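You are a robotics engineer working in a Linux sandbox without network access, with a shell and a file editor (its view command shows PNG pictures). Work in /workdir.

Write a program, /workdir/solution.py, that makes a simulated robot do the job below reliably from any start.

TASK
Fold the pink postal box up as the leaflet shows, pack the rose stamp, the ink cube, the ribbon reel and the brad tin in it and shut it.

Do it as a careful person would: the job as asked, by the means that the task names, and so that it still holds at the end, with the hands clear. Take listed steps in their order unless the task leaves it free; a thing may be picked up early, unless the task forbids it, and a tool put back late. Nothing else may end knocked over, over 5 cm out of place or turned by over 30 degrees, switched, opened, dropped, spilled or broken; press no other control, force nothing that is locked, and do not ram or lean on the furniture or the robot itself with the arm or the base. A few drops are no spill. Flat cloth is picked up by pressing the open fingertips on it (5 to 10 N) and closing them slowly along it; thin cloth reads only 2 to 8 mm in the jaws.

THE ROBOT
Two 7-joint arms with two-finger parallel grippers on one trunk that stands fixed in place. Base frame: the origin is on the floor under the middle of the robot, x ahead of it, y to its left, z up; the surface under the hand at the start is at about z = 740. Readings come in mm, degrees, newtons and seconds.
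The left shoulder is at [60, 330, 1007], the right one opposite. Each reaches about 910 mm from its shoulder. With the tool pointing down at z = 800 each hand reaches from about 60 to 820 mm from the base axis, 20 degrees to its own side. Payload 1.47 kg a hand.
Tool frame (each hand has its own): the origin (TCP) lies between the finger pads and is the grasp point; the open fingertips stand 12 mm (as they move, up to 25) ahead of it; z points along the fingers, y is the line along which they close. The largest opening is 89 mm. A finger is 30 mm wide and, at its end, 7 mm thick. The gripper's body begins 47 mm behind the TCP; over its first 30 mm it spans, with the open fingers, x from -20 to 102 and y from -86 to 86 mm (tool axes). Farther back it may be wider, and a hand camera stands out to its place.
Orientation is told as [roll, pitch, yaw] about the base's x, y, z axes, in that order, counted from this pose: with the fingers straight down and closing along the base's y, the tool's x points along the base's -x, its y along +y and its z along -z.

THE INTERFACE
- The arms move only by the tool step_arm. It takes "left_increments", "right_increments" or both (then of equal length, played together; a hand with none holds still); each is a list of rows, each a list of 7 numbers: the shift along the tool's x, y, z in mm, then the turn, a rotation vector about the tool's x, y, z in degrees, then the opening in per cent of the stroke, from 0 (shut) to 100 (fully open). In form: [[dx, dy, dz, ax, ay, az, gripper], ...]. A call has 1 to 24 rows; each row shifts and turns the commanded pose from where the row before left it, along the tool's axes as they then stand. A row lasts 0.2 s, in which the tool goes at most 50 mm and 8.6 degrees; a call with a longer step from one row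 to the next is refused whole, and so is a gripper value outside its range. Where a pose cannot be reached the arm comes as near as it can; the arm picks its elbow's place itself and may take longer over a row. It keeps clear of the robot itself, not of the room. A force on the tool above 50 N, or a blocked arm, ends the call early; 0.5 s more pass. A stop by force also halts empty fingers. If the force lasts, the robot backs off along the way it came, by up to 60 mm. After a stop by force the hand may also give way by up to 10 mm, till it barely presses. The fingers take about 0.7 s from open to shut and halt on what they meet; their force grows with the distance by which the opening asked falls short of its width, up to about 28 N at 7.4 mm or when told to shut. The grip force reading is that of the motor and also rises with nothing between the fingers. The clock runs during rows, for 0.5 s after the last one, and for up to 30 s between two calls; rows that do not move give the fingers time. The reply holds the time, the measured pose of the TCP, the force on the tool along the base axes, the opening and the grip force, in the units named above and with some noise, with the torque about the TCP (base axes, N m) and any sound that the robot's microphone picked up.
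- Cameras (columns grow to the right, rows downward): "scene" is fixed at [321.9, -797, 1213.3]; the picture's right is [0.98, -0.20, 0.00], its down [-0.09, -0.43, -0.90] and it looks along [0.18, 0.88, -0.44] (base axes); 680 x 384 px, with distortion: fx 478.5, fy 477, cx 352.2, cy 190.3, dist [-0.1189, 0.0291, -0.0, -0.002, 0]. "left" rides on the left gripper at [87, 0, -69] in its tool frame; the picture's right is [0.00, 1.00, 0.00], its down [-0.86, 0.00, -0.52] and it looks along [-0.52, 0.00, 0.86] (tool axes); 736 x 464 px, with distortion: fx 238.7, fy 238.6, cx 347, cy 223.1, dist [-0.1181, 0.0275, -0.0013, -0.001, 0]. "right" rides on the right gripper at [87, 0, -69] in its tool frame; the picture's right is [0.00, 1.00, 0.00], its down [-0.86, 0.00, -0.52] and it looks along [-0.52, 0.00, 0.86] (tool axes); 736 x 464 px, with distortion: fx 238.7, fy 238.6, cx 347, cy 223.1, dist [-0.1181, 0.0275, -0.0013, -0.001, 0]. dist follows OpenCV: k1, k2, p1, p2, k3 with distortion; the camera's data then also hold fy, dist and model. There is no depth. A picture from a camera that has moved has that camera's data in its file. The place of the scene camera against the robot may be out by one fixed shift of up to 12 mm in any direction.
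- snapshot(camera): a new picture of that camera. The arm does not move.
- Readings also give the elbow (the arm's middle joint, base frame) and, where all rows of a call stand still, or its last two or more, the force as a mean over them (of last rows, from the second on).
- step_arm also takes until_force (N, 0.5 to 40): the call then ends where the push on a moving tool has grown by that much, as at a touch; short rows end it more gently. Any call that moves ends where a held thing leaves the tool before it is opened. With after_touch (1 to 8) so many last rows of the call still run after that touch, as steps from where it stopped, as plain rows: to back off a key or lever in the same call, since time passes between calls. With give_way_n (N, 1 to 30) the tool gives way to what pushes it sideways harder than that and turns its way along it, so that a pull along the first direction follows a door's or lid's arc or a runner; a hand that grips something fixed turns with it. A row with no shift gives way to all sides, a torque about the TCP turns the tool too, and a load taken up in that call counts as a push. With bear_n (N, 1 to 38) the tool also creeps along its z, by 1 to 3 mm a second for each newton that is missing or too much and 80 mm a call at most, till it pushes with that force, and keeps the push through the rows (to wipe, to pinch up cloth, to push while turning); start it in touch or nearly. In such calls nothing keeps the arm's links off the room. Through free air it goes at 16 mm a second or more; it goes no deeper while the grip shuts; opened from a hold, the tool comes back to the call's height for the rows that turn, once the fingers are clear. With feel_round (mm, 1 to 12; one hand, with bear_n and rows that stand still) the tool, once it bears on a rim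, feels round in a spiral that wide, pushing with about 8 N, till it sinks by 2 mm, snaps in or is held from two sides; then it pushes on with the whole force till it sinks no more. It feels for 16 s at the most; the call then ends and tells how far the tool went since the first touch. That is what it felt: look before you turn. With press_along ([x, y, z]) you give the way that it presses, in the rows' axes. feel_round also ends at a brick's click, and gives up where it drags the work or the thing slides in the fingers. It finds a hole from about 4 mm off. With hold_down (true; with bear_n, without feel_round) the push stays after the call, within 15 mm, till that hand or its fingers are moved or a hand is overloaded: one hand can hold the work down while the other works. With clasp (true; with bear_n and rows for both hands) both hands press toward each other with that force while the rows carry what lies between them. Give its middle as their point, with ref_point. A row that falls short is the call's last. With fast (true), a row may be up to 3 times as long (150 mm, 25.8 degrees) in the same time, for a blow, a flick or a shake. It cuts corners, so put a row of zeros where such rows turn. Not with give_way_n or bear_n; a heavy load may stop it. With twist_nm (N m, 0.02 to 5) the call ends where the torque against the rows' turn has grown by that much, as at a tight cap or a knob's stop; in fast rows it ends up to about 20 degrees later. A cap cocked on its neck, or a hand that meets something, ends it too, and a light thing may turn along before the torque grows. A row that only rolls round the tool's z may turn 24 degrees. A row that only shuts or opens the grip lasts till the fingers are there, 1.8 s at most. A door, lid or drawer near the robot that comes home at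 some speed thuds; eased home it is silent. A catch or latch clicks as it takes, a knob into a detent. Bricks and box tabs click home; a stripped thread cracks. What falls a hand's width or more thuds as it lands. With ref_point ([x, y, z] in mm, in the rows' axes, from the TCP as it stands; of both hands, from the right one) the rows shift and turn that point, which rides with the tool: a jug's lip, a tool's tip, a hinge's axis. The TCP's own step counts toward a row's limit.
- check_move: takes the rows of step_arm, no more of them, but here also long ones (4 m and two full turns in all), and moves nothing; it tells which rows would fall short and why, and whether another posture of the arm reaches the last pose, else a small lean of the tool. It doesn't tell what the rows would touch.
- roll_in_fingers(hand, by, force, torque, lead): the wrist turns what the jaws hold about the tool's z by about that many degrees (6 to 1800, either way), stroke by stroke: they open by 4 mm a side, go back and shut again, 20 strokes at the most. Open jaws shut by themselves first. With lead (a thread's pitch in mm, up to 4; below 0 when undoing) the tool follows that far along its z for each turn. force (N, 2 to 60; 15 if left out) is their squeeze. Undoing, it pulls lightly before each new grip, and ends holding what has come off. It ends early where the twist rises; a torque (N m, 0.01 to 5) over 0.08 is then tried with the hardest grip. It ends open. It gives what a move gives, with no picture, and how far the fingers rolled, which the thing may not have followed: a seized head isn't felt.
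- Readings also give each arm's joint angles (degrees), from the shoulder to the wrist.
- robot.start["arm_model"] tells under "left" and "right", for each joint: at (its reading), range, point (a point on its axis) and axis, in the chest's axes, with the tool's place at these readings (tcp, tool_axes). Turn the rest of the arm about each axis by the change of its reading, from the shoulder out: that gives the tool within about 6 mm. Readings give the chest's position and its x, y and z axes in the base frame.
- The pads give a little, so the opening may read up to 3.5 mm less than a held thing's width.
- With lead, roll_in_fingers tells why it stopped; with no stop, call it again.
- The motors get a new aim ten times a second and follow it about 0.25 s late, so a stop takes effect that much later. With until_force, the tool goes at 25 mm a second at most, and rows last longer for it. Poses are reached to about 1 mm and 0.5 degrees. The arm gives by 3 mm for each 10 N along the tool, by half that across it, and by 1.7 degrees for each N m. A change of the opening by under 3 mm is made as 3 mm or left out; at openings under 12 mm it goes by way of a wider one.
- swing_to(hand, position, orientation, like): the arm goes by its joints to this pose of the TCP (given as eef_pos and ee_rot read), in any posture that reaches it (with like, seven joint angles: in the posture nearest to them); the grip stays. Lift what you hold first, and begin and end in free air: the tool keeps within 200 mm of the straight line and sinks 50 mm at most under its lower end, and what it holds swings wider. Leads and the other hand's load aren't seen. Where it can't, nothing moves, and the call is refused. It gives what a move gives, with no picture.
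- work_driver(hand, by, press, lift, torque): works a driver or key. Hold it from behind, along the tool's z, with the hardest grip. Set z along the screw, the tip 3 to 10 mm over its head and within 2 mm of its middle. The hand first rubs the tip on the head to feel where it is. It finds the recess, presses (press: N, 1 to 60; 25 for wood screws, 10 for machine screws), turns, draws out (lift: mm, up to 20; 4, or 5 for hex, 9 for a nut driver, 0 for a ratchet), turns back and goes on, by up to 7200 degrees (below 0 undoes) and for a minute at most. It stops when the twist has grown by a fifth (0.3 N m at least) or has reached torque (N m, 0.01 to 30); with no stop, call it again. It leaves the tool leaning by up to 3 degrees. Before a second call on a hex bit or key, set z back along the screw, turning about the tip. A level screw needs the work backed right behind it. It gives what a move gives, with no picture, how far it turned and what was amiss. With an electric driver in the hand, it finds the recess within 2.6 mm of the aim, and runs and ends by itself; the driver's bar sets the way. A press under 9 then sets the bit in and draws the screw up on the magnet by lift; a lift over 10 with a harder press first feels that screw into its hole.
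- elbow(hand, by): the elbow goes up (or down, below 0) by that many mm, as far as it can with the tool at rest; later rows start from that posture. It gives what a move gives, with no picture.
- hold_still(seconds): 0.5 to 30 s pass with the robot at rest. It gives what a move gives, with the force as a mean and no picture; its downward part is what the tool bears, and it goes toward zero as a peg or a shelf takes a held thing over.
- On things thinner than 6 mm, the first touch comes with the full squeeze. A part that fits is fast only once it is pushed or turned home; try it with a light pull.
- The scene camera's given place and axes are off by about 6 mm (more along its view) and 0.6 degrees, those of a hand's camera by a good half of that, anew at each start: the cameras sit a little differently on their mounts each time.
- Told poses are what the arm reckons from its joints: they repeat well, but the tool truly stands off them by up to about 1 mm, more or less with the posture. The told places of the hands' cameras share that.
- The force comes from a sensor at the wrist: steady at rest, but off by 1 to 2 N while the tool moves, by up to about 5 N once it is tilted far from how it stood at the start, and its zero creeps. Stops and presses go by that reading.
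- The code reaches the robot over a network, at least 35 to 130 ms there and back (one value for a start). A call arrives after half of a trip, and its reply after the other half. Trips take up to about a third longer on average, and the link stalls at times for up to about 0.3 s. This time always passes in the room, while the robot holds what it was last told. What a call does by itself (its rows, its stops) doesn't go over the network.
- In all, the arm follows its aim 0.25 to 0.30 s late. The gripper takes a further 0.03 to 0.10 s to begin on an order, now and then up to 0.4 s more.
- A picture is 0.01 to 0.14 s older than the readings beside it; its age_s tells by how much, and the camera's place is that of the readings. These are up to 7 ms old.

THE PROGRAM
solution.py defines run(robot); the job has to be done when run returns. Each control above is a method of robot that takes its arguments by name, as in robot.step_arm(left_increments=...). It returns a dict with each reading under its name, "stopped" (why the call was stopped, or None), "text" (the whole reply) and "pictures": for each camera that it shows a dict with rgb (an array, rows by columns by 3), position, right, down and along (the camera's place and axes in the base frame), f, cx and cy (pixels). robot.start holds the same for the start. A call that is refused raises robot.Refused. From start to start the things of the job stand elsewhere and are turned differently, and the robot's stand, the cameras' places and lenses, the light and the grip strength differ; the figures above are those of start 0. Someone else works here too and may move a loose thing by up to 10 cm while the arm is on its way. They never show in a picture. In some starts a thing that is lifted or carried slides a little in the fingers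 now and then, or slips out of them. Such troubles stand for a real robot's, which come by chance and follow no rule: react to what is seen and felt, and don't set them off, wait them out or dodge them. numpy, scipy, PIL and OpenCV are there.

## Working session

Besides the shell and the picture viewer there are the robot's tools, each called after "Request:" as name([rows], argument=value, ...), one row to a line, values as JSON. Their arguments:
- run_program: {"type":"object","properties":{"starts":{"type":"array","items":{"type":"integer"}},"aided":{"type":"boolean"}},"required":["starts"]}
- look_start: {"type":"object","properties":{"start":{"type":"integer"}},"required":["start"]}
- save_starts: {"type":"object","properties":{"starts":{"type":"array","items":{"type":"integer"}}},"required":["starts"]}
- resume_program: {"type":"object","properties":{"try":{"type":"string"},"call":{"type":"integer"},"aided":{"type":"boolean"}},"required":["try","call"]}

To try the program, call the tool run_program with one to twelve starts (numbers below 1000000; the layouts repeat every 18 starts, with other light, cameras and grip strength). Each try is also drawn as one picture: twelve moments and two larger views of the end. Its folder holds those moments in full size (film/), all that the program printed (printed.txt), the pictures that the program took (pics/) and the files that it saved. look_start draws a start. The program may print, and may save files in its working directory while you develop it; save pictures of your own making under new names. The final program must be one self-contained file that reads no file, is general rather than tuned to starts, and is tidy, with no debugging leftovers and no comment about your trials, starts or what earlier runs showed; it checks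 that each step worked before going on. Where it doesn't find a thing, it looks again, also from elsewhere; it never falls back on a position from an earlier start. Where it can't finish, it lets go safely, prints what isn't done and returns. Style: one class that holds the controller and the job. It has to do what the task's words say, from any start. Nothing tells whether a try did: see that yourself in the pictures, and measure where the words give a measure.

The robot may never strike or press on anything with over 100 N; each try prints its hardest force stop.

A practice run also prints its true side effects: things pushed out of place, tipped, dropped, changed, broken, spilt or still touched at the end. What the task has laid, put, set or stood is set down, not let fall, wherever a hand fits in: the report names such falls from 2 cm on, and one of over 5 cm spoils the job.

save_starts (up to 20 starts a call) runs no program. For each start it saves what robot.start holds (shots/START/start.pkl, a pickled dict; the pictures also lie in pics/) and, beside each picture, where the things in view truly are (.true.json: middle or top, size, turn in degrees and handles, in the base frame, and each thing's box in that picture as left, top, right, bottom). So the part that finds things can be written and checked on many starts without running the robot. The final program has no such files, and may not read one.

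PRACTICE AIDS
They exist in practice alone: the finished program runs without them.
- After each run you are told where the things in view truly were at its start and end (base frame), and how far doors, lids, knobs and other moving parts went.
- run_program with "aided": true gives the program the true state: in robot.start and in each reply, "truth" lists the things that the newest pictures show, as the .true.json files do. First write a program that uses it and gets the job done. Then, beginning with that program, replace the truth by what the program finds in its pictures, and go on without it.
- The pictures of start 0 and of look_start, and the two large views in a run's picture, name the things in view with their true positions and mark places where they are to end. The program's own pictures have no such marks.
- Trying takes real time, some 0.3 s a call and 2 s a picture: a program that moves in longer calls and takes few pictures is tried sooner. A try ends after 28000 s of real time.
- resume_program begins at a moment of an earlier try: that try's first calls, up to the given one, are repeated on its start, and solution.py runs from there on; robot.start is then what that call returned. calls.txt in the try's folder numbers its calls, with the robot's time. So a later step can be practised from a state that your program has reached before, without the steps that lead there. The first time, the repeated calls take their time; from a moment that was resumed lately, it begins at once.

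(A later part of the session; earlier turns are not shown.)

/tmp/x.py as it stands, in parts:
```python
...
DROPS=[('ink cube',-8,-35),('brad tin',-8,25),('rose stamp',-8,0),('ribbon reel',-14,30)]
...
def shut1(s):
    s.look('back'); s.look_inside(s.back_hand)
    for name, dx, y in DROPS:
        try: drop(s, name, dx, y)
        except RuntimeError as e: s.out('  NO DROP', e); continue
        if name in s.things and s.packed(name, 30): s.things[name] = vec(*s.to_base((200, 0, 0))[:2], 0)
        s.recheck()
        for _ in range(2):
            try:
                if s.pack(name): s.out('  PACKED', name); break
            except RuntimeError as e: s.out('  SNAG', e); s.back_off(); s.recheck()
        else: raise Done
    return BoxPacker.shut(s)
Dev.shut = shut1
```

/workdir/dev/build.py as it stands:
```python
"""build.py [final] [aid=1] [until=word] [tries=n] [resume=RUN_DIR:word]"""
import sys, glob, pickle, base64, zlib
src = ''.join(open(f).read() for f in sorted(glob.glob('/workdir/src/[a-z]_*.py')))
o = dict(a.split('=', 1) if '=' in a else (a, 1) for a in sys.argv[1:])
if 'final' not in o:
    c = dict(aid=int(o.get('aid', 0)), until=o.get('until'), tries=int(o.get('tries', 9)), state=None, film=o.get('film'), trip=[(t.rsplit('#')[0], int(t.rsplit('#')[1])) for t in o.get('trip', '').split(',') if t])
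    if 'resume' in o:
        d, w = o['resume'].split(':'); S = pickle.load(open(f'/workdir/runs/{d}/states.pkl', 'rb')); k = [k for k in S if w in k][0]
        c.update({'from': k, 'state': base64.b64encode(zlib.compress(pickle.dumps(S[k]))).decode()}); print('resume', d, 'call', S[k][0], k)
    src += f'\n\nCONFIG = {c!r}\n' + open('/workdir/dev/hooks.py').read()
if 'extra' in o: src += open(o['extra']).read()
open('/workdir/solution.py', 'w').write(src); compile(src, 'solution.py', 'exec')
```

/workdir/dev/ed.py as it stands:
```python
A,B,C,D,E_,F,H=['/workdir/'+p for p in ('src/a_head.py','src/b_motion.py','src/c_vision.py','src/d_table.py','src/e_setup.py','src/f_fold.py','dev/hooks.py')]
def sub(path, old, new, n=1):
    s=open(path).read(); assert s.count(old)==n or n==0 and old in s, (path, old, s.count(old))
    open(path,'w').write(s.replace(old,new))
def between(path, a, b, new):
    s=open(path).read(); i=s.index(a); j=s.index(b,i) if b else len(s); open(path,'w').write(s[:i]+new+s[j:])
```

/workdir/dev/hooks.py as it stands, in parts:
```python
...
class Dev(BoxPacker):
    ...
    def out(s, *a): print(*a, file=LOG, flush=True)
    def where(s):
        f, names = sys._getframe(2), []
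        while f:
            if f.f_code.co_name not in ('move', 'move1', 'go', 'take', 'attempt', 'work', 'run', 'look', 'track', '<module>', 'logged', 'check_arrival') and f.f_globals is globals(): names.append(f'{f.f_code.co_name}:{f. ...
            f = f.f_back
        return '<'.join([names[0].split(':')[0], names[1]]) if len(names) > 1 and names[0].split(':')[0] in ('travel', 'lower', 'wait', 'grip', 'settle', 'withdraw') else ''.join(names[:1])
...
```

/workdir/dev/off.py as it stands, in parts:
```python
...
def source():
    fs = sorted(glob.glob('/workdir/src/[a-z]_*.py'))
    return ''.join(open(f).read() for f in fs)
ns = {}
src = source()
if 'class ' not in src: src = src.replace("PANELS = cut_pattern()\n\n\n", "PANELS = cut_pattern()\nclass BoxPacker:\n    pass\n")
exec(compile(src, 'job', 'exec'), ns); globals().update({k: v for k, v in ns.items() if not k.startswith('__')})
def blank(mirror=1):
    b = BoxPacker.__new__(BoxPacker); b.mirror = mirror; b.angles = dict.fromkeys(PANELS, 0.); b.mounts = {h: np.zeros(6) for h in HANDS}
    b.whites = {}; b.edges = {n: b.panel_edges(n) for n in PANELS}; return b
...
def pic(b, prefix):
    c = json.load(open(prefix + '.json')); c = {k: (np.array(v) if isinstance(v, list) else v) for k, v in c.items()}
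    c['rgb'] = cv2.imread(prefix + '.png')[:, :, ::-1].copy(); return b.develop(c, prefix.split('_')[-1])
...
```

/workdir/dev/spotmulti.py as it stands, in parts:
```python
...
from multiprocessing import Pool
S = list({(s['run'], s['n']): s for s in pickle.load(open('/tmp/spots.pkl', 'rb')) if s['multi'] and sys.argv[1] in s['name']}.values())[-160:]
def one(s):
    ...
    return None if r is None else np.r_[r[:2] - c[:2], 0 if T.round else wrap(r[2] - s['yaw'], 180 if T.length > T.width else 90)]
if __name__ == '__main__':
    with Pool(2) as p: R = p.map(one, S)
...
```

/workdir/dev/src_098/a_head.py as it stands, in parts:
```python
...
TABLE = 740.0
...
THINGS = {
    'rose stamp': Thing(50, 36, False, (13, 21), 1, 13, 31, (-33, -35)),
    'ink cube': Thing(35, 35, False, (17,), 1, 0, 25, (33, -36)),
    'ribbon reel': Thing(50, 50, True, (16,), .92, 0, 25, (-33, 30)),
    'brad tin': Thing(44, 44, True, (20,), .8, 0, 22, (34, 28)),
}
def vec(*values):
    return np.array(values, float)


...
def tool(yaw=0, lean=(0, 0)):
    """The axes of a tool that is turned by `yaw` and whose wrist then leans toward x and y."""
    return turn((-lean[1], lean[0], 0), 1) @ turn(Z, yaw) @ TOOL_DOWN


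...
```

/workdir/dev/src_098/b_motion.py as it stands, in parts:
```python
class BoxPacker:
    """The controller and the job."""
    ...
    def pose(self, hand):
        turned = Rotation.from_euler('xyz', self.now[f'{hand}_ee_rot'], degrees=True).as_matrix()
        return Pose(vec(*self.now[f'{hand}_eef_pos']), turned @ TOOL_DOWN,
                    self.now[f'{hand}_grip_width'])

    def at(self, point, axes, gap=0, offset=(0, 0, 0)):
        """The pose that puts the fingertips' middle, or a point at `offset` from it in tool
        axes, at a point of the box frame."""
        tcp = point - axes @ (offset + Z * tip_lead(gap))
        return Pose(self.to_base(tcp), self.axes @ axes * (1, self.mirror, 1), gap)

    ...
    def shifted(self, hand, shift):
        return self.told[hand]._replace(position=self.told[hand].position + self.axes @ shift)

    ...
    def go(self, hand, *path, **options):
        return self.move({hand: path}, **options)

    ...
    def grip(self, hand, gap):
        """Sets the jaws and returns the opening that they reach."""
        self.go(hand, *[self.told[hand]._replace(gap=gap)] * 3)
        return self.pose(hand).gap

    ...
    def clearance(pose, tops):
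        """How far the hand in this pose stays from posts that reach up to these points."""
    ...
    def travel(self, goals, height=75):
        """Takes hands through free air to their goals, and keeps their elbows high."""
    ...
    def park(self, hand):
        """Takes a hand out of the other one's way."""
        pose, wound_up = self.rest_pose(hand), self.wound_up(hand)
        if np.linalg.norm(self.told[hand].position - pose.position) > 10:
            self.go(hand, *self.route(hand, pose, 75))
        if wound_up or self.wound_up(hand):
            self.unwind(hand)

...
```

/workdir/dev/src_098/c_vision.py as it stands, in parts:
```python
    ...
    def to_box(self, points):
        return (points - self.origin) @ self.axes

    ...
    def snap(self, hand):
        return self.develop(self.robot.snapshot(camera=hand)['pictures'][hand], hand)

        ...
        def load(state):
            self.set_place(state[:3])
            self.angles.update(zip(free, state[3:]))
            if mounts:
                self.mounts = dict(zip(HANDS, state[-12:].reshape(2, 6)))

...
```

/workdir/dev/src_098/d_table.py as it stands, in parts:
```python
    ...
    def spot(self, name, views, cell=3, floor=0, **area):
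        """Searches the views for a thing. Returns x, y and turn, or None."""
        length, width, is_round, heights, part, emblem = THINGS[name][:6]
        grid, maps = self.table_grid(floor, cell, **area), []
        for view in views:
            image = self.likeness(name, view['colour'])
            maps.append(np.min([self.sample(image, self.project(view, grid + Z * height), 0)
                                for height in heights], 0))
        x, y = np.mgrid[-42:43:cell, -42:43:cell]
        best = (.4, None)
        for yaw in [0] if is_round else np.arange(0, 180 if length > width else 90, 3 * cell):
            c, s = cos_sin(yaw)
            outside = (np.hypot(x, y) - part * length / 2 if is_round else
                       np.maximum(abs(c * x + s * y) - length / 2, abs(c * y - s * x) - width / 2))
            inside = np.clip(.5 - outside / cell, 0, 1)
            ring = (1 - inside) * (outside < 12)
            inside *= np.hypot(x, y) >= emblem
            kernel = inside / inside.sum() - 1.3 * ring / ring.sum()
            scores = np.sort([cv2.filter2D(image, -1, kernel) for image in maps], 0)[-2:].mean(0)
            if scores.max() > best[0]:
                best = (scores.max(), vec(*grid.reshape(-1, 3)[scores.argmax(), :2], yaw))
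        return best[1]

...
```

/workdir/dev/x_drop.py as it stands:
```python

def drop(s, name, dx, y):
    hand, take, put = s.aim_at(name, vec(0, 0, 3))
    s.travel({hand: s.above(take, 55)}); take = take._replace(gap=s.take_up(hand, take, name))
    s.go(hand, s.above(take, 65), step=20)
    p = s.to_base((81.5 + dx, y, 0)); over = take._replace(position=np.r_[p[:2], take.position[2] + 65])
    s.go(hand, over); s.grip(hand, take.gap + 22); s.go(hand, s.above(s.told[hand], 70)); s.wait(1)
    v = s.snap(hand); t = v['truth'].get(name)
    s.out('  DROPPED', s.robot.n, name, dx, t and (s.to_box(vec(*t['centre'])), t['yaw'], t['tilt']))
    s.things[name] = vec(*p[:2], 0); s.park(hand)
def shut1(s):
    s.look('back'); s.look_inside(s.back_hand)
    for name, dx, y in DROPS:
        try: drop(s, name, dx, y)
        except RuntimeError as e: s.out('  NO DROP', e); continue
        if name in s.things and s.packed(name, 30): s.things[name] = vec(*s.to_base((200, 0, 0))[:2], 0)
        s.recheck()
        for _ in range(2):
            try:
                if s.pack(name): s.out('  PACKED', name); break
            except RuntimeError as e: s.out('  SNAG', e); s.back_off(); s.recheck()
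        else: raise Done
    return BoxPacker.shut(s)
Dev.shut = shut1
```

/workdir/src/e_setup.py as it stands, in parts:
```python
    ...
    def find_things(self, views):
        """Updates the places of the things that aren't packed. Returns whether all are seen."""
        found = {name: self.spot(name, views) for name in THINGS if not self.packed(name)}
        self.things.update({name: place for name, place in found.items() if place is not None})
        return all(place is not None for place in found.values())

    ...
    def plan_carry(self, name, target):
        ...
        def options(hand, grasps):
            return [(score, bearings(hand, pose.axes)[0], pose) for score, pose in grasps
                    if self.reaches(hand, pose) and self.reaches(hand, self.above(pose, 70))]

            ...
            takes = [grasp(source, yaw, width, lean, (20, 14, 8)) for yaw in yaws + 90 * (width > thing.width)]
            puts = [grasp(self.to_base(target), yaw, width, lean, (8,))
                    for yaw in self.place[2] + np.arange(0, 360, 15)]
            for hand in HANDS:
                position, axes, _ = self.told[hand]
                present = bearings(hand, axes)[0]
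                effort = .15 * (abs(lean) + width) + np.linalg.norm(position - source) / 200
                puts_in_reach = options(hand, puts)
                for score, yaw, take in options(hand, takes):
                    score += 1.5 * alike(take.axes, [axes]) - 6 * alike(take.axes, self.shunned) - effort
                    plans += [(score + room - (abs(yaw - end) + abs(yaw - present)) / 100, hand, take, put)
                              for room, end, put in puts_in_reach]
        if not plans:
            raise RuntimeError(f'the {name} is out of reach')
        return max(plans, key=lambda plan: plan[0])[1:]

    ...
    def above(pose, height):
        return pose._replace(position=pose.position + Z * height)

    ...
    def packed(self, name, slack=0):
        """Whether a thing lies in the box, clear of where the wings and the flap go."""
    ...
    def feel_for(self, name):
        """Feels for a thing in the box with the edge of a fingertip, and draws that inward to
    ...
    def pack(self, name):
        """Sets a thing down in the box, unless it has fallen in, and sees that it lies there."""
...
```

```bash
cd /workdir; grep -E "DROP|SPOT.*(BAD|tilt [1-9])|FAIL|STOP|SNAG|PACKED| feel_for|RESULT" runs/101_start113/log.txt | cut -c1-130 | head -70
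```

```text
  DROPPED 423 ink cube -8 (array([103.1,   8.5,  10. ]), 179.0, 0)
445 set_down:1008 F35.0,-36.8,6.9 g35 |  STOP touch
  PACKED ink cube
  DROPPED 466 brad tin -8 (array([60.4, 22.6, 25. ]), -93.0, 90)
  SPOT 475 brad tin [676. 567.   0.] [478.0, 21.0, 765.0] -93.0 tilt 90 BAD
  SPOT 479 brad tin [824.5 526.5   0. ] [478.0, 21.0, 765.0] -93.0 tilt 90 BAD
480 travel<aim_at:963 F378.4,538.8,134.9 f-3,1,1 g66 |  STOP in row 14 (left hand): the force on the tool passed its limit at 50 N
  SNAG stopped in row 14 (left hand): the force on the tool passed its limit at 50 N (the readings are from after the stop); the c
  SPOT 496 brad tin [757. 456.   0.] [478.0, 21.0, 765.0] -93.0 tilt 90 BAD
  SPOT 502 brad tin [781. 456.   0.] [478.0, 21.0, 765.0] -93.0 tilt 90 BAD
  SPOT 505 brad tin None [478.0, 21.0, 765.0] -93.0 tilt 90 BAD
  SPOT 508 brad tin [767.5 457.5   0. ] [478.0, 21.0, 765.0] -93.0 tilt 90 BAD
511 lower<take_up:975 F333.1,472.8,59.3 g65 |  STOP touch
  SNAG something is in the way of the left hand
  SPOT 527 brad tin [ 736. -279.    0.] [478.0, 21.0, 765.0] -93.0 tilt 90 BAD
```

```bash
cd /workdir/dev; cat > spotfalse.py <<'EOF'
import sys, pickle, numpy as np, cv2, off
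from off import *
from multiprocessing import Pool
exec(compile(source().replace("            if scores.max() > best[0]:", "            self.sm = np.maximum(getattr(self, 'sm', -9), scores); self.gr = grid\n            if scores.max() > best[0]:"), 'j', 'exec'), off.ns); off.BoxPacker = off.ns['BoxPacker']
A = pickle.load(open('/tmp/spots.pkl', 'rb'))
S = [s for n in THINGS for s in list({(s['run'], s['n']): s for s in A if s['multi'] and s['name'] == n and s['tilt'] < 10}.values())[-(130 if 'tin' in n else 45):]]
def one(s):
    b = off.blank(); b.mounts, b.whites = s['mounts'], dict(s['whites']); c = np.array(s['centre'])
    b.spot(s['name'], [pic(b, f[:-4]) for f in s['files']]); d = np.linalg.norm(b.gr[..., :2] - c[:2], axis=2); f = np.where(d > 60, b.sm, -1)
    return b.sm[d < 12].max(), f.max(), *b.gr.reshape(-1, 3)[f.argmax(), :2], np.where(d < 190, f, -1).max(), len(s['files'])
if __name__ == '__main__':
    with Pool(2) as p: R = np.array(p.map(one, S))
    for n in THINGS:
        r = R[[s['name'] == n for s in S]]; print(n, len(r), 'true', np.percentile(r[:, 0], [0, 2, 10, 50]), 'false', np.percentile(r[:, 1], [50, 90, 98, 100]), 'false near', np.percentile(r[:, 4], [50, 90, 98, 100]))
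        print('   low', r[r[:, 0].argsort()[:3]].tolist().__repr__()[:0], np.round(r[r[:, 0].argsort()[:3]], 2).tolist(), '\n   high', np.round(r[(-r[:, 1]).argsort()[:5]], 2).tolist())
EOF
time python3 spotfalse.py
```

```text
rose stamp 45 true [0.66 0.73 0.76 0.79] false [0.3  0.37 0.4  0.44] false near [0.   0.   0.01 0.01]
   low  [[0.66, 0.19, 457.0, 714.0, 0.0, 4.0], [0.74, 0.32, 427.0, 717.0, 0.0, 8.0], [0.74, 0.34, 454.0, 714.0, 0.0, 6.0]] 
   high [[0.76, 0.44, 340.0, 717.0, 0.0, 8.0], [0.8, 0.4, 442.0, 717.0, 0.0, 8.0], [0.78, 0.4, 343.0, 717.0, 0.0, 8.0], [0.77, 0.39, 442.0, 717.0, 0.0, 8.0], [0.79, 0.39, 343.0, 717.0, 0.0, 8.0]]
ink cube 45 true [0.76 0.77 0.78 0.8 ] false [0.15 0.2  0.22 0.24] false near [0.01 0.03 0.1  0.1 ]
   low  [[0.76, 0.2, 703.0, 549.0, 0.02, 6.0], [0.77, 0.24, 757.0, 636.0, 0.02, 8.0], [0.77, 0.19, 715.0, 618.0, 0.0, 8.0]] 
   high [[0.77, 0.24, 757.0, 636.0, 0.02, 8.0], [0.8, 0.21, 865.0, 693.0, 0.01, 8.0], [0.81, 0.2, 844.0, 717.0, 0.01, 8.0], [0.8, 0.2, 757.0, 636.0, 0.1, 8.0], [0.8, 0.2, 844.0, 717.0, 0.01, 4.0]]
ribbon reel 45 true [0.72 0.72 0.73 0.78] false [0.   0.01 0.03 0.1 ] false near [0.   0.   0.03 0.1 ]
   low  [[0.72, 0.0, 463.0, -627.0, 0.0, 4.0], [0.72, 0.0, 172.0, 180.0, 0.0, 4.0], [0.72, 0.0, 160.0, 156.0, 0.0, 6.0]] 
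   high [[0.81, 0.1, 595.0, -108.0, 0.1, 6.0], [0.79, 0.02, 613.0, -45.0, 0.02, 6.0], [0.8, 0.01, 448.0, -693.0, 0.0, 6.0], [0.82, 0.01, 100.0, -165.0, 0.0, 6.0], [0.86, 0.01, 457.0, -594.0, 0.0, 8.0]]
brad tin 130 true [0.59 0.64 0.72 0.78] false [0.45 0.48 0.51 0.52] false near [0.31 0.47 0.5  0.52]
   low  [[0.59, 0.35, 655.0, 411.0, 0.22, 4.0], [0.6, 0.36, 655.0, 411.0, 0.16, 4.0], [0.61, 0.4, 547.0, 555.0, 0.16, 6.0]] 
   high [[0.82, 0.52, 751.0, 27.0, 0.52, 6.0], [0.74, 0.51, 745.0, 180.0, 0.49, 4.0], [0.74, 0.51, 703.0, -213.0, 0.51, 6.0], [0.78, 0.51, 748.0, -207.0, 0.51, 4.0], [0.82, 0.5, 751.0, 27.0, 0.38, 8.0]]
real	1m15.458s
user	2m22.486s
sys	0m6.221s
```

```bash
cd /workdir; cp dev/final_098.py solution.py; diff -r src dev/src_098 | grep -c '^[<>]'; cd dev; cat > spotfalse1.py <<'EOF'
import sys, pickle, numpy as np, cv2, off
from off import *
from multiprocessing import Pool
exec(compile(source().replace("            if scores.max() > best[0]:", "            self.sm = np.maximum(getattr(self, 'sm', -9), scores); self.gr = grid\n            if scores.max() > best[0]:"), 'j', 'exec'), off.ns); off.BoxPacker = off.ns['BoxPacker']
S = [s for s in pickle.load(open('/tmp/spots.pkl', 'rb')) if not s['multi'] and s['tilt'] < 10 and int(s['run'][:3]) > 63]
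def one(s):
    b = off.blank(); b.mounts, b.whites = s['mounts'], dict(s['whites']); c = np.array(s['centre'])
    b.spot(s['name'], [pic(b, s['file'][:-4])], 1.5, 3 * (c[2] > 751.5), middle=c[:2], reach=(150, 150)); d = np.linalg.norm(b.gr[..., :2] - c[:2], axis=2); f = np.where(d > 40, b.sm, -1)
    return b.sm[d < 8].max(), f.max(), *(b.gr.reshape(-1, 3)[f.argmax(), :2] - c[:2]), c[2] > 751.5
if __name__ == '__main__':
    with Pool(2) as p: R = np.array(p.map(one, S))
    for n in THINGS:
      for inside in (0, 1):
        r = R[np.array([s['name'] == n for s in S]) & (R[:, 4] == inside)]
        print(n, 'in' if inside else 'out', len(r), 'true', np.percentile(r[:, 0], [0, 2, 10, 50]), 'in .4-.55:', ((r[:, 0] > .4) & (r[:, 0] < .55)).sum(), 'false', np.percentile(r[:, 1], [50, 90, 98, 100]), 'false wins', (r[:, 1] > np.maximum(r[:, 0], .4)).sum())
EOF
time python3 spotfalse1.py
```

```text
31
rose stamp out 68 true [0.6  0.68 0.71 0.76] in .4-.55: 0 false [0.2  0.23 0.24 0.27] false wins 0
rose stamp in 193 true [0.48 0.65 0.7  0.77] in .4-.55: 2 false [0.18 0.21 0.23 0.24] false wins 0
ink cube out 75 true [0.14 0.75 0.78 0.8 ] in .4-.55: 0 false [0.01 0.05 0.13 0.15] false wins 0
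ink cube in 142 true [0.83 0.83 0.84 0.89] in .4-.55: 0 false [0.03 0.04 0.05 0.05] false wins 0
ribbon reel out 68 true [0.15 0.37 0.68 0.84] in .4-.55: 0 false [0.   0.   0.   0.04] false wins 0
ribbon reel in 171 true [0.   0.01 0.08 0.82] in .4-.55: 1 false [0.   0.06 0.1  0.11] false wins 0
brad tin out 57 true [0.62 0.72 0.73 0.78] in .4-.55: 0 false [0.42 0.52 0.62 0.68] false wins 0
brad tin in 48 true [0.73 0.74 0.78 0.8 ] in .4-.55: 0 false [0.1  0.23 0.32 0.42] false wins 0
real	0m35.877s
user	1m6.604s
sys	0m3.311s
```

```bash
cd /workdir/dev; python3 - <<'EOF'
from ed import *
sub(D, '''        """Searches the views for a thing. Returns x, y and turn, or None."""''', '''        """Searches the views for a thing. Returns x, y and turn, or None. The tin has to
        match better than the others, since paper has its colour too."""''')
sub(D, "best = (.4, None)", "best = (.56 if name == 'brad tin' else .4, None)")
sub(E_, "found = {name: self.spot(name, views) for name in THINGS if not self.packed(name)}", "found = {name: self.spot(name, views, reach=(420, 620)) for name in THINGS if not self.packed(name)}")
sub(E_, """                for score, yaw, take in options(hand, takes):
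""", """                for score, yaw, take in options(hand, takes):
                    if self.clearance(self.above(take, 55), tops) < 0:
                        continue
""")
s=open('x_drop.py').read()
s=s.replace("""    for name, dx, y in DROPS:
""","""    for name, dx, y in DROPS:
        if name in LAST.get('felt', ()): continue
""").replace("Dev.shut = shut1", """Dev.shut = shut1
def feel1(s, name):
    LAST.setdefault('felt', []).append(name); r = BoxPacker.feel_for(s, name); t = s.snap(s.back_hand)['truth'].get(name)
    s.out('  FELT', name, r, t and (s.to_box(vec(*t['centre'])), t['yaw'], t['tilt'])); return r
Dev.feel_for = feel1""")
open('x_drop.py','w').write(s)
EOF
cd ..; python3 dev/cs.py 4 | awk '{print $1, $4, $5, $6, $7, $8}' | tr '\n' ';'; (cat dev/x_states.py; echo "DROPS=[('ink cube',-10,-35),('ink cube',-8,-30),('ink cube',-12,-25),('rose stamp',-9,-5),('ribbon reel',-14,30)]"; cat dev/x_drop.py) > /tmp/x.py; python3 dev/build.py tries=1 extra=/tmp/x.py
```

```text
77:108 0/16    ;77:109 0/16    ;84:2 0/16    ;68:39 0/16    ;67:4 0/16    ;68:41 0/16    ;68:42 0/16    ;67:7 0/16    ;67:8 0/16    ;84:9 1/16 brad@824,-285 reach  ;77:100 0/16    ;77:101 0/16    ;77:102 0/16    ;77:103 1/16 ribb@499,-182 reach  ;77:104 0/16    ;77:105 0/16    ;77:106 0/16    ;77:107 0/16    ;
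```

Request:
resume_program(try="085_start113", call=404, aided=true)

```text
start 113: the program ran to its end; ended at 763 s after 76 calls; force stops 0; side effects: none; picture: runs/102_start113/film.png
truly, at the start (base frame, mm): pink postal box middle [452.0, 7.0, 741.0], turned -178.0 degrees; rose stamp middle [657.0, 87.0, 750.0], turned -90.0 degrees; pink postal box inside top [453.0, 6.0, 743.0], turned -178.0 degrees; ink cube middle [667.0, -120.0, 750.0], turned -166.0 degrees; ribbon reel middle [646.0, -192.0, 750.0], turned -149.0 degrees; brad tin middle [603.0, -330.0, 750.0], turned -7.0 degrees; pink postal box lid middle [461.0, -202.0, 741.0], turned to 0.0 degrees (shut 90.0, open 0.0); pink postal box lid flap middle [465.0, -299.0, 741.0], turned to 0.0 degrees (shut 90.0, open 0.0); pink postal box left lid wing middle [557.0, -201.0, 741.0], turned to 0.0 degrees (shut 90.0, open 0.0); pink postal box right lid wing middle [364.0, -209.0, 741.0], turned to 0.0 degrees (shut 90.0, open 0.0); pink postal box wall top middle [447.0, 143.0, 741.0], turned to -0.0 degrees (shut 90.0, open 0.0); pink postal box back wall middle [457.0, -100.0, 741.0], turned to -0.0 degrees (shut 90.0, open 0.0); pink postal box inner wall middle [446.0, 172.0, 741.0], turned to -0.0 degrees (shut 90.0, open 0.0); pink postal box front wall middle [448.0, 114.0, 741.0], turned to -0.0 degrees (shut 90.0, open 0.0); pink postal box right front ear middle [341.0, 110.0, 741.0], turned to -0.0 degrees (shut 90.0, open 0.0); pink postal box left back ear middle [564.0, -95.0, 741.0], turned to 0.0 degrees (shut 90.0, open 0.0)
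truly, at the end (base frame, mm): pink postal box middle [419.0, 1.0, 741.0], turned 178.0 degrees; rose stamp middle [383.0, -36.0, 753.0], turned -92.0 degrees; pink postal box inside top [419.0, -1.0, 743.0], turned 178.0 degrees; ink cube middle [473.0, -41.0, 760.0], turned 174.0 degrees; ribbon reel middle [384.0, 33.0, 753.0], turned 44.0 degrees; brad tin middle [454.0, 30.0, 753.0], turned -9.0 degrees; pink postal box left lid wing middle [487.0, -190.0, 821.0], turned to 92.9 degrees (shut 90.0, open 0.0); pink postal box lid flap middle [408.0, -259.0, 859.0], turned to 64.9 degrees (shut 90.0, open 0.0); pink postal box lid middle [411.0, -193.0, 802.0], turned to -0.5 degrees (shut 90.0, open 0.0); pink postal box wall top middle [422.0, 79.0, 793.0], turned to 89.7 degrees (shut 90.0, open 0.0); pink postal box left back ear middle [468.0, -80.0, 766.0], turned to 89.3 degrees (shut 90.0, open 0.0); postal box leaflet middle [819.0, -120.0, 873.0], turned -90.0 degrees; pink postal box left side middle [500.0, -3.0, 767.0], turned to 91.3 degrees (shut 90.0, open 0.0); pink postal box front wall middle [423.0, 83.0, 767.0], turned to 89.5 degrees (shut 90.0, open 0.0); pink postal box inner wall middle [422.0, 75.0, 767.0], turned to 89.5 degrees (shut 90.0, open 0.0); pink postal box right lid wing middle [335.0, -183.0, 821.0], turned to 93.2 degrees (shut 90.0, open 0.0)
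truly, parts that move: pink postal box lid turns from 90 (shut) to 0 (open) degrees: 0 at the start, -0.5 to 0 on the way, -0.5 at the end; pink postal box lid flap turns from 90 (shut) to 0 (open) degrees: 0 at the start, 0 to 64.9 on the way, 64.9 at the end; pink postal box left lid wing turns from 90 (shut) to 0 (open) degrees: 0 at the start, 0 to 92.9 on the way, 92.9 at the end; pink postal box right lid wing turns from 90 (shut) to 0 (open) degrees: 0 at the start, 0 to 93.2 on the way, 93.2 at the end; pink postal box wall top turns from 90 (shut) to 0 (open) degrees: -0 at the start, -0 to 89.7 on the way, 89.7 at the end; pink postal box back wall turns from 90 (shut) to 0 (open) degrees: -0 at the start, -0 to 29.1 on the way, 28.7 at the end; pink postal box inner wall turns from 90 (shut) to 0 (open) degrees: -0 at the start, -0 to 89.5 on the way, 89.5 at the end; pink postal box front wall turns from 90 (shut) to 0 (open) degrees: -0 at the start, -0 to 89.5 on the way, 89.5 at the end
shut the lid [404-480] []
end 480 calls 763 s fw90 wt90 iw90 bw29 fl65 N91 Nw93 Nbe91 F91 Fw93 Fbe89 Ffe90
```

```bash
cd /workdir; cp dev/final_098.py solution.py; d=$(ls -d runs/1*_start113 | tail -1); echo $d; grep -E "DROP|SPOT.*(BAD|tilt [1-9])|FAIL|STOP|SNAG|PACKED|FELT| feel_for|RESULT" $d/log.txt | cut -c1-130 | head -60
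```

```text
runs/102_start113
  DROPPED 423 ink cube -10 (array([ 61. , -39.1,  20. ]), 174.0, 90)
  SPOT 432 ink cube [466. -38.  81.] [475.0, -43.0, 760.0] 174.0 tilt 90 BAD
  SPOT 436 ink cube [467.2 -47.8  49.5] [475.0, -43.0, 760.0] 174.0 tilt 90 BAD
439 feel_for:1048 K65.0,-46.5,39.9 |  STOP touch
440 feel_for:1050 K34.4,-35.3,38.8 |  
441 feel_for:1052 K34.7,-35.9,108.3 |  
  FELT ink cube True (array([ 58. , -39.3,  20. ]), 174.0, 90)
  SPOT 455 ink cube [465.7 -44.6  49.5] [473.0, -41.0, 760.0] 174.0 tilt 90 BAD
  SPOT 458 ink cube [465.7 -37.1  49.5] [473.0, -41.0, 760.0] 174.0 tilt 90 BAD
  SNAG the ink cube is not between the fingers
  SPOT 480 ink cube [463. -38.  72.] [473.0, -41.0, 760.0] 174.0 tilt 90 BAD
```

```bash
cd /workdir/dev; python3 - <<'EOF'
from ed import *
between(E_, "    def feel_for(self", "    def pack(self", '''    def feel_for(self, name):
        """Feels for a thing in the box with jaws that close along the nearest wall, and draws
        it away from that wall. Returns whether the thing is there."""
        hand, gap = self.back_hand, THINGS[name].length + 18
        spot = self.to_box(vec(*self.things[name][:2], TABLE + 12))
        axes = tool(-180 if abs(spot[0]) > abs(spot[1]) else -90)
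        room = abs(axes) @ (18, gap / 2 + 14, 0)
        point, goal = spot.clip((-80, -77, 0) + room, (80, 72, 50) - room), spot.clip(-33, 33)
        self.park(self.front_hand)
        self.travel({hand: self.at(point + 65 * Z, axes, gap)})
        self.go(hand, self.at(point, axes, gap), step=5, until_force=3)
        self.go(hand, self.shifted(hand, 3 * Z))
        width = self.grip(hand, 12)
        if width > 16:
            self.go(hand, self.shifted(hand, goal - point), step=3, until_force=12)
            self.things[name][:2] = self.pose(hand).position[:2]
        self.grip(hand, width + 10)
        self.go(hand, self.shifted(hand, 70 * Z), step=20)
        return width > 16

''')
EOF
cd ..; (cat dev/x_states.py; echo "DROPS=[('ink cube',-8,-35),('ink cube',-10,-30),('ink cube',-6,-30),('ribbon reel',-9,25),('rose stamp',-9,-5)]"; cat dev/x_drop.py) > /tmp/x.py; sed -i 's/for _ in range(2):/for _ in range(3):/' /tmp/x.py; python3 dev/build.py tries=1 extra=/tmp/x.py
```

```text
(no output)
```

Request:
resume_program(try="085_start113", call=404, aided=true)

```text
start 113: the program ran to its end; ended at 1001 s after 247 calls; force stops 0; side effects: none; picture: runs/103_start113/film.png
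truly, at the start (base frame, mm): pink postal box middle [452.0, 7.0, 741.0], turned -178.0 degrees; rose stamp middle [657.0, 87.0, 750.0], turned -90.0 degrees; pink postal box inside top [453.0, 6.0, 743.0], turned -178.0 degrees; ink cube middle [667.0, -120.0, 750.0], turned -166.0 degrees; ribbon reel middle [646.0, -192.0, 750.0], turned -149.0 degrees; brad tin middle [603.0, -330.0, 750.0], turned -7.0 degrees; pink postal box lid middle [461.0, -202.0, 741.0], turned to 0.0 degrees (shut 90.0, open 0.0); pink postal box lid flap middle [465.0, -299.0, 741.0], turned to 0.0 degrees (shut 90.0, open 0.0); pink postal box left lid wing middle [557.0, -201.0, 741.0], turned to 0.0 degrees (shut 90.0, open 0.0); pink postal box right lid wing middle [364.0, -209.0, 741.0], turned to 0.0 degrees (shut 90.0, open 0.0); pink postal box wall top middle [447.0, 143.0, 741.0], turned to -0.0 degrees (shut 90.0, open 0.0); pink postal box back wall middle [457.0, -100.0, 741.0], turned to -0.0 degrees (shut 90.0, open 0.0); pink postal box inner wall middle [446.0, 172.0, 741.0], turned to -0.0 degrees (shut 90.0, open 0.0); pink postal box front wall middle [448.0, 114.0, 741.0], turned to -0.0 degrees (shut 90.0, open 0.0); pink postal box right front ear middle [341.0, 110.0, 741.0], turned to -0.0 degrees (shut 90.0, open 0.0); pink postal box left back ear middle [564.0, -95.0, 741.0], turned to 0.0 degrees (shut 90.0, open 0.0)
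truly, at the end (base frame, mm): pink postal box middle [418.0, 10.0, 741.0], turned 176.0 degrees; pink postal box wall top middle [423.0, 89.0, 793.0], turned to 89.3 degrees (shut 90.0, open 0.0); pink postal box front wall middle [424.0, 92.0, 767.0], turned to 89.4 degrees (shut 90.0, open 0.0); pink postal box lid flap middle [423.0, 80.0, 772.0], turned to 87.4 degrees (shut 90.0, open 0.0); pink postal box inner wall middle [423.0, 85.0, 767.0], turned to 89.9 degrees (shut 90.0, open 0.0); pink postal box back wall middle [413.0, -72.0, 767.0], turned to 87.5 degrees (shut 90.0, open 0.0); pink postal box lid middle [418.0, 3.0, 793.0], turned to 92.3 degrees (shut 90.0, open 0.0); pink postal box left lid wing middle [494.0, 1.0, 773.0], turned to 92.0 degrees (shut 90.0, open 0.0); pink postal box left side middle [499.0, 5.0, 767.0], turned to 91.2 degrees (shut 90.0, open 0.0); pink postal box right lid wing middle [342.0, 12.0, 773.0], turned to 92.3 degrees (shut 90.0, open 0.0); feed table middle [454.0, 330.0, 765.0], turned -90.0 degrees; pink postal box right side middle [337.0, 16.0, 767.0], turned to 91.3 degrees (shut 90.0, open 0.0); crank middle [349.0, 365.0, 750.0], turned 0.0 degrees; bridge plate middle [554.0, 360.0, 755.0], turned -90.0 degrees; feed table middle [454.0, 460.0, 765.0], turned -90.0 degrees; postal box leaflet middle [819.0, -120.0, 873.0], turned -90.0 degrees
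truly, parts that move: pink postal box lid turns from 90 (shut) to 0 (open) degrees: 0 at the start, -0.5 to 92.3 on the way, 92.3 at the end; pink postal box lid flap turns from 90 (shut) to 0 (open) degrees: 0 at the start, 0 to 99.6 on the way, 87.4 at the end; pink postal box left lid wing turns from 90 (shut) to 0 (open) degrees: 0 at the start, 0 to 92.9 on the way, 92 at the end; pink postal box right lid wing turns from 90 (shut) to 0 (open) degrees: 0 at the start, 0 to 93.2 on the way, 92.3 at the end; pink postal box wall top turns from 90 (shut) to 0 (open) degrees: -0 at the start, -0 to 89.7 on the way, 89.3 at the end; pink postal box back wall turns from 90 (shut) to 0 (open) degrees: -0 at the start, -0 to 90.5 on the way, 87.5 at the end; pink postal box inner wall turns from 90 (shut) to 0 (open) degrees: -0 at the start, -0 to 89.9 on the way, 89.9 at the end; pink postal box front wall turns from 90 (shut) to 0 (open) degrees: -0 at the start, -0 to 89.8 on the way, 89.4 at the end
The box is folded, packed and shut.
end 651 calls 1001 s fw89 wt89 iw90 bw88 lid92 fl87 N91 Nw92 Nbe90 Nfe90 F91 Fw92 Fbe90 Ffe90
```

```bash
cd /workdir; cp dev/final_098.py solution.py; d=$(ls -d runs/1*_start113 | tail -1); echo $d; grep -E "DROP|SPOT.*(BAD|tilt [1-9])|FAIL|STOP|SNAG|PACKED|FELT|feel_for|RESULT" $d/log.txt | grep -v "travel<" | cut -c1-120 | head -70
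```

```text
runs/103_start113
  DROPPED 423 ink cube -8 (array([ 68.5, -32.6,  20. ]), 166.0, 90)
  SPOT 432 ink cube None [483.0, -37.0, 760.0] 166.0 tilt 90 BAD
  SPOT 448 ink cube [481. -35.  18.] [483.0, -37.0, 760.0] 166.0 tilt 90 
452 feel_for:1049 K62.8,-32.8,12.2 g53 |  
453 feel_for:1050 K63.0,-32.7,15.4 g53 |  
454 grip<feel_for:1051 K62.9,-32.7,13.0 g35 |  
455 feel_for:1053 K33.2,-32.9,13.1 g35 |  
456 grip<feel_for:1055 K33.2,-33.0,14.0 g45 |  
457 feel_for:1056 K33.4,-33.9,83.7 g45 |  
  FELT ink cube True (array([ 37.6, -32.2,  20. ]), 167.0, 90)
  SPOT 471 ink cube [444.5 -35.9  40.5] [453.0, -33.0, 760.0] 167.0 tilt 90 BAD
  SPOT 474 ink cube [444.5 -35.9  40.5] [453.0, -33.0, 760.0] 167.0 tilt 90 BAD
  PACKED ink cube
  DROPPED 487 ribbon reel -9 (array([67.7, 20.2, 45. ]), 61.0, 72)
  SPOT 496 ribbon reel None [485.0, 18.0, 785.0] 61.0 tilt 72 BAD
  SPOT 514 ribbon reel [493.  19.   0.] [485.0, 18.0, 785.0] 61.0 tilt 72 BAD
518 feel_for:1049 K61.0,22.1,37.4 g68 |  STOP touch
519 feel_for:1050 K61.1,21.1,40.3 g68 |  
520 grip<feel_for:1051 K60.9,21.2,36.8 g50 |  
521 feel_for:1053 K32.6,21.4,37.0 f1,-1,2 g50 |  
522 grip<feel_for:1055 K32.1,21.2,38.3 g59 |  
523 feel_for:1056 K32.3,20.9,108.7 g59 |  
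  FELT ribbon reel True (array([54.8, 19.4, 13. ]), 24.0, 0)
  SPOT 536 ink cube [444.8 -35.5  40.5] [453.0, -33.0, 760.0] 167.0 tilt 90 BAD
  SPOT 539 ribbon reel None [472.0, 18.0, 753.0] 24.0 tilt 0 BAD
551 set_down:1011 K-42.8,21.8,7.2 g49 |  STOP touch
  SPOT 556 ink cube [446.3 -32.5  49.5] [453.0, -33.0, 760.0] 167.0 tilt 90 BAD
  PACKED ribbon reel
  DROPPED 569 rose stamp -9 (array([ 54.9, -15.7,  21. ]), -90.0, 90)
  SPOT 578 rose stamp None [471.0, -17.0, 761.0] -90.0 tilt 90 BAD
  SPOT 598 rose stamp [466. -17.  99.] [471.0, -17.0, 761.0] -90.0 tilt 90 
  SPOT 602 rose stamp [469.  -20.3  76.5] [471.0, -17.0, 761.0] -90.0 tilt 90 
  SPOT 602 ink cube [446.5 -44.3  54. ] [449.0, -35.0, 760.0] 169.0 tilt 90 BAD
605 feel_for:1049 K53.2,-19.4,12.2 g68 |  
606 feel_for:1050 K53.3,-19.3,15.9 g68 |  
607 grip<feel_for:1051 K53.5,-19.5,11.5 g50 |  
608 feel_for:1053 K33.9,-19.3,11.5 g50 |  
609 grip<feel_for:1055 K33.8,-19.3,13.4 g60 |  
610 feel_for:1056 K33.5,-19.1,83.8 g60 |  
  FELT rose stamp True (array([ 34.8, -18.8,  21. ]), -91.0, 90)
  SPOT 623 rose stamp [452.3 -20.3  85.5] [451.0, -19.0, 761.0] -91.0 tilt 90 
  SPOT 623 ink cube [419.3 -27.8  40.5] [430.0, -26.0, 760.0] 169.0 tilt 90 BAD
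  SPOT 626 rose stamp [452.3 -20.3  85.5] [451.0, -19.0, 761.0] -91.0 tilt 90 
  SPOT 626 ink cube [419.3 -27.8  40.5] [430.0, -26.0, 760.0] 169.0 tilt 90 BAD
  PACKED rose stamp
640 press:1465 F-0.2,73.0,61.3 K1.1,-54.1,51.8 f-1,-2,0 g72 | bw87 lid83 fl92 Nw92.3 Nbe90 Fw92.1 @419,4,-4,0  STOP in r
  RESULT ok
```

```bash
cd /workdir/dev; python3 - <<'EOF'
from ed import *
sub(E_, "if self.clearance(self.above(take, 55), tops) < 0:", "if self.clearance(self.above(take, 55), self.clutter) < 0:")
EOF
cd ..; python3 dev/cs.py 4 | awk '$4 !~ /^0/'; python3 dev/build.py final; python3 -m pyflakes solution.py; awk 'length>112' solution.py; sed -n '/def plan_carry/,/def above/p;/def take_up/,/def carry/p' solution.py; grep -n "print(" solution.py; wc -l solution.py
```

```text
84:9    foot 784 1/16 brad@824,-285 reach
    def plan_carry(self, name, target):
        """Chooses a hand and its poses for taking a thing up and setting it down at `target`.
        The jaws open less where room is short. Ways that have ended in a snag are shunned."""
        def alike(axes, others):
            return sum(abs(axes - other).max() < .2 for other in others)

        def grasp(point, yaw, width, lean, plays):
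            axes, (c, s) = tool(yaw) @ turn(Y, lean), cos_sin(abs(lean))
            tcp = point + Z * max(11, 3 + 7 * c + 15 * s) - axes[:, 2] * (tip_lead(width) - 7)
            room, play = max((min(self.clearance(Pose(tcp, axes, width + play), tops), play / 2), play)
                             for play in plays)
            return 20 * room / max(plays), Pose(tcp, axes, width + play)

        def options(hand, grasps):
            return [(score, bearings(hand, pose.axes)[0], pose) for score, pose in grasps
                    if self.reaches(hand, pose) and self.reaches(hand, self.above(pose, 70))]

        if name not in self.things:
            raise RuntimeError(f'the {name} is not seen')
        thing, (x, y, yaw), tops = THINGS[name], self.things[name], self.obstacles(name)
        source = vec(x, y, TABLE + 3 * self.packed(name, 30))
        yaws = yaw + np.arange(0, 360, 15 if thing.round else 90 if thing.length == thing.width else 180)
        plans = []
        for width, lean in product({thing.width, thing.length}, (0, 12, -12, 24, -24, 36, -36)):
            takes = [grasp(source, yaw, width, lean, (20, 14, 8)) for yaw in yaws + 90 * (width > thing.width)]
            puts = [grasp(self.to_base(target), yaw, width, lean, (8,))
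                    for yaw in self.place[2] + np.arange(0, 360, 15)]
            for hand in HANDS:
                position, axes, _ = self.told[hand]
                present = bearings(hand, axes)[0]
                effort = .15 * (abs(lean) + width) + np.linalg.norm(position - source) / 200
                puts_in_reach = options(hand, puts)
                for score, yaw, take in options(hand, takes):
                    if self.clearance(self.above(take, 55), self.clutter) < 0:
                        continue
                    score += 1.5 * alike(take.axes, [axes]) - 6 * alike(take.axes, self.shunned) - effort
                    plans += [(score + room - (abs(yaw - end) + abs(yaw - present)) / 100, hand, take, put)
                              for room, end, put in puts_in_reach]
        if not plans:
            raise RuntimeError(f'the {name} is out of reach')
        return max(plans, key=lambda plan: plan[0])[1:]

    @staticmethod
    def above(pose, height):
    def take_up(self, hand, pose, name):
        """Grips a thing, also one that has fallen on its side, and returns the jaws' setting."""
        self.lower(hand, pose)
        for width in sorted({*THINGS[name][:2], THICKNESS}, reverse=True):
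            if width + 7 < pose.gap and abs(self.grip(hand, width - 10) - width + 1.5) < 5:
                return width - 10
        self.grip(hand, pose.gap)
        self.go(hand, self.above(pose, 55))
        raise RuntimeError(f'the {name} is not between the fingers')

    def carry(self, name, target):
1564:            print('The box is folded, packed and shut.')
1566:            print(f'Stopped: {error}. Not done: ' + ', '.join(step[0] for step in steps) + '.')
1570:                print(f'The hands may not be clear: {error}.')
1574 solution.py
python3.13: No module named pyflakes
```

```bash
cd /workdir; cp solution.py dev/final_104.py
```

```text
(no output)
```

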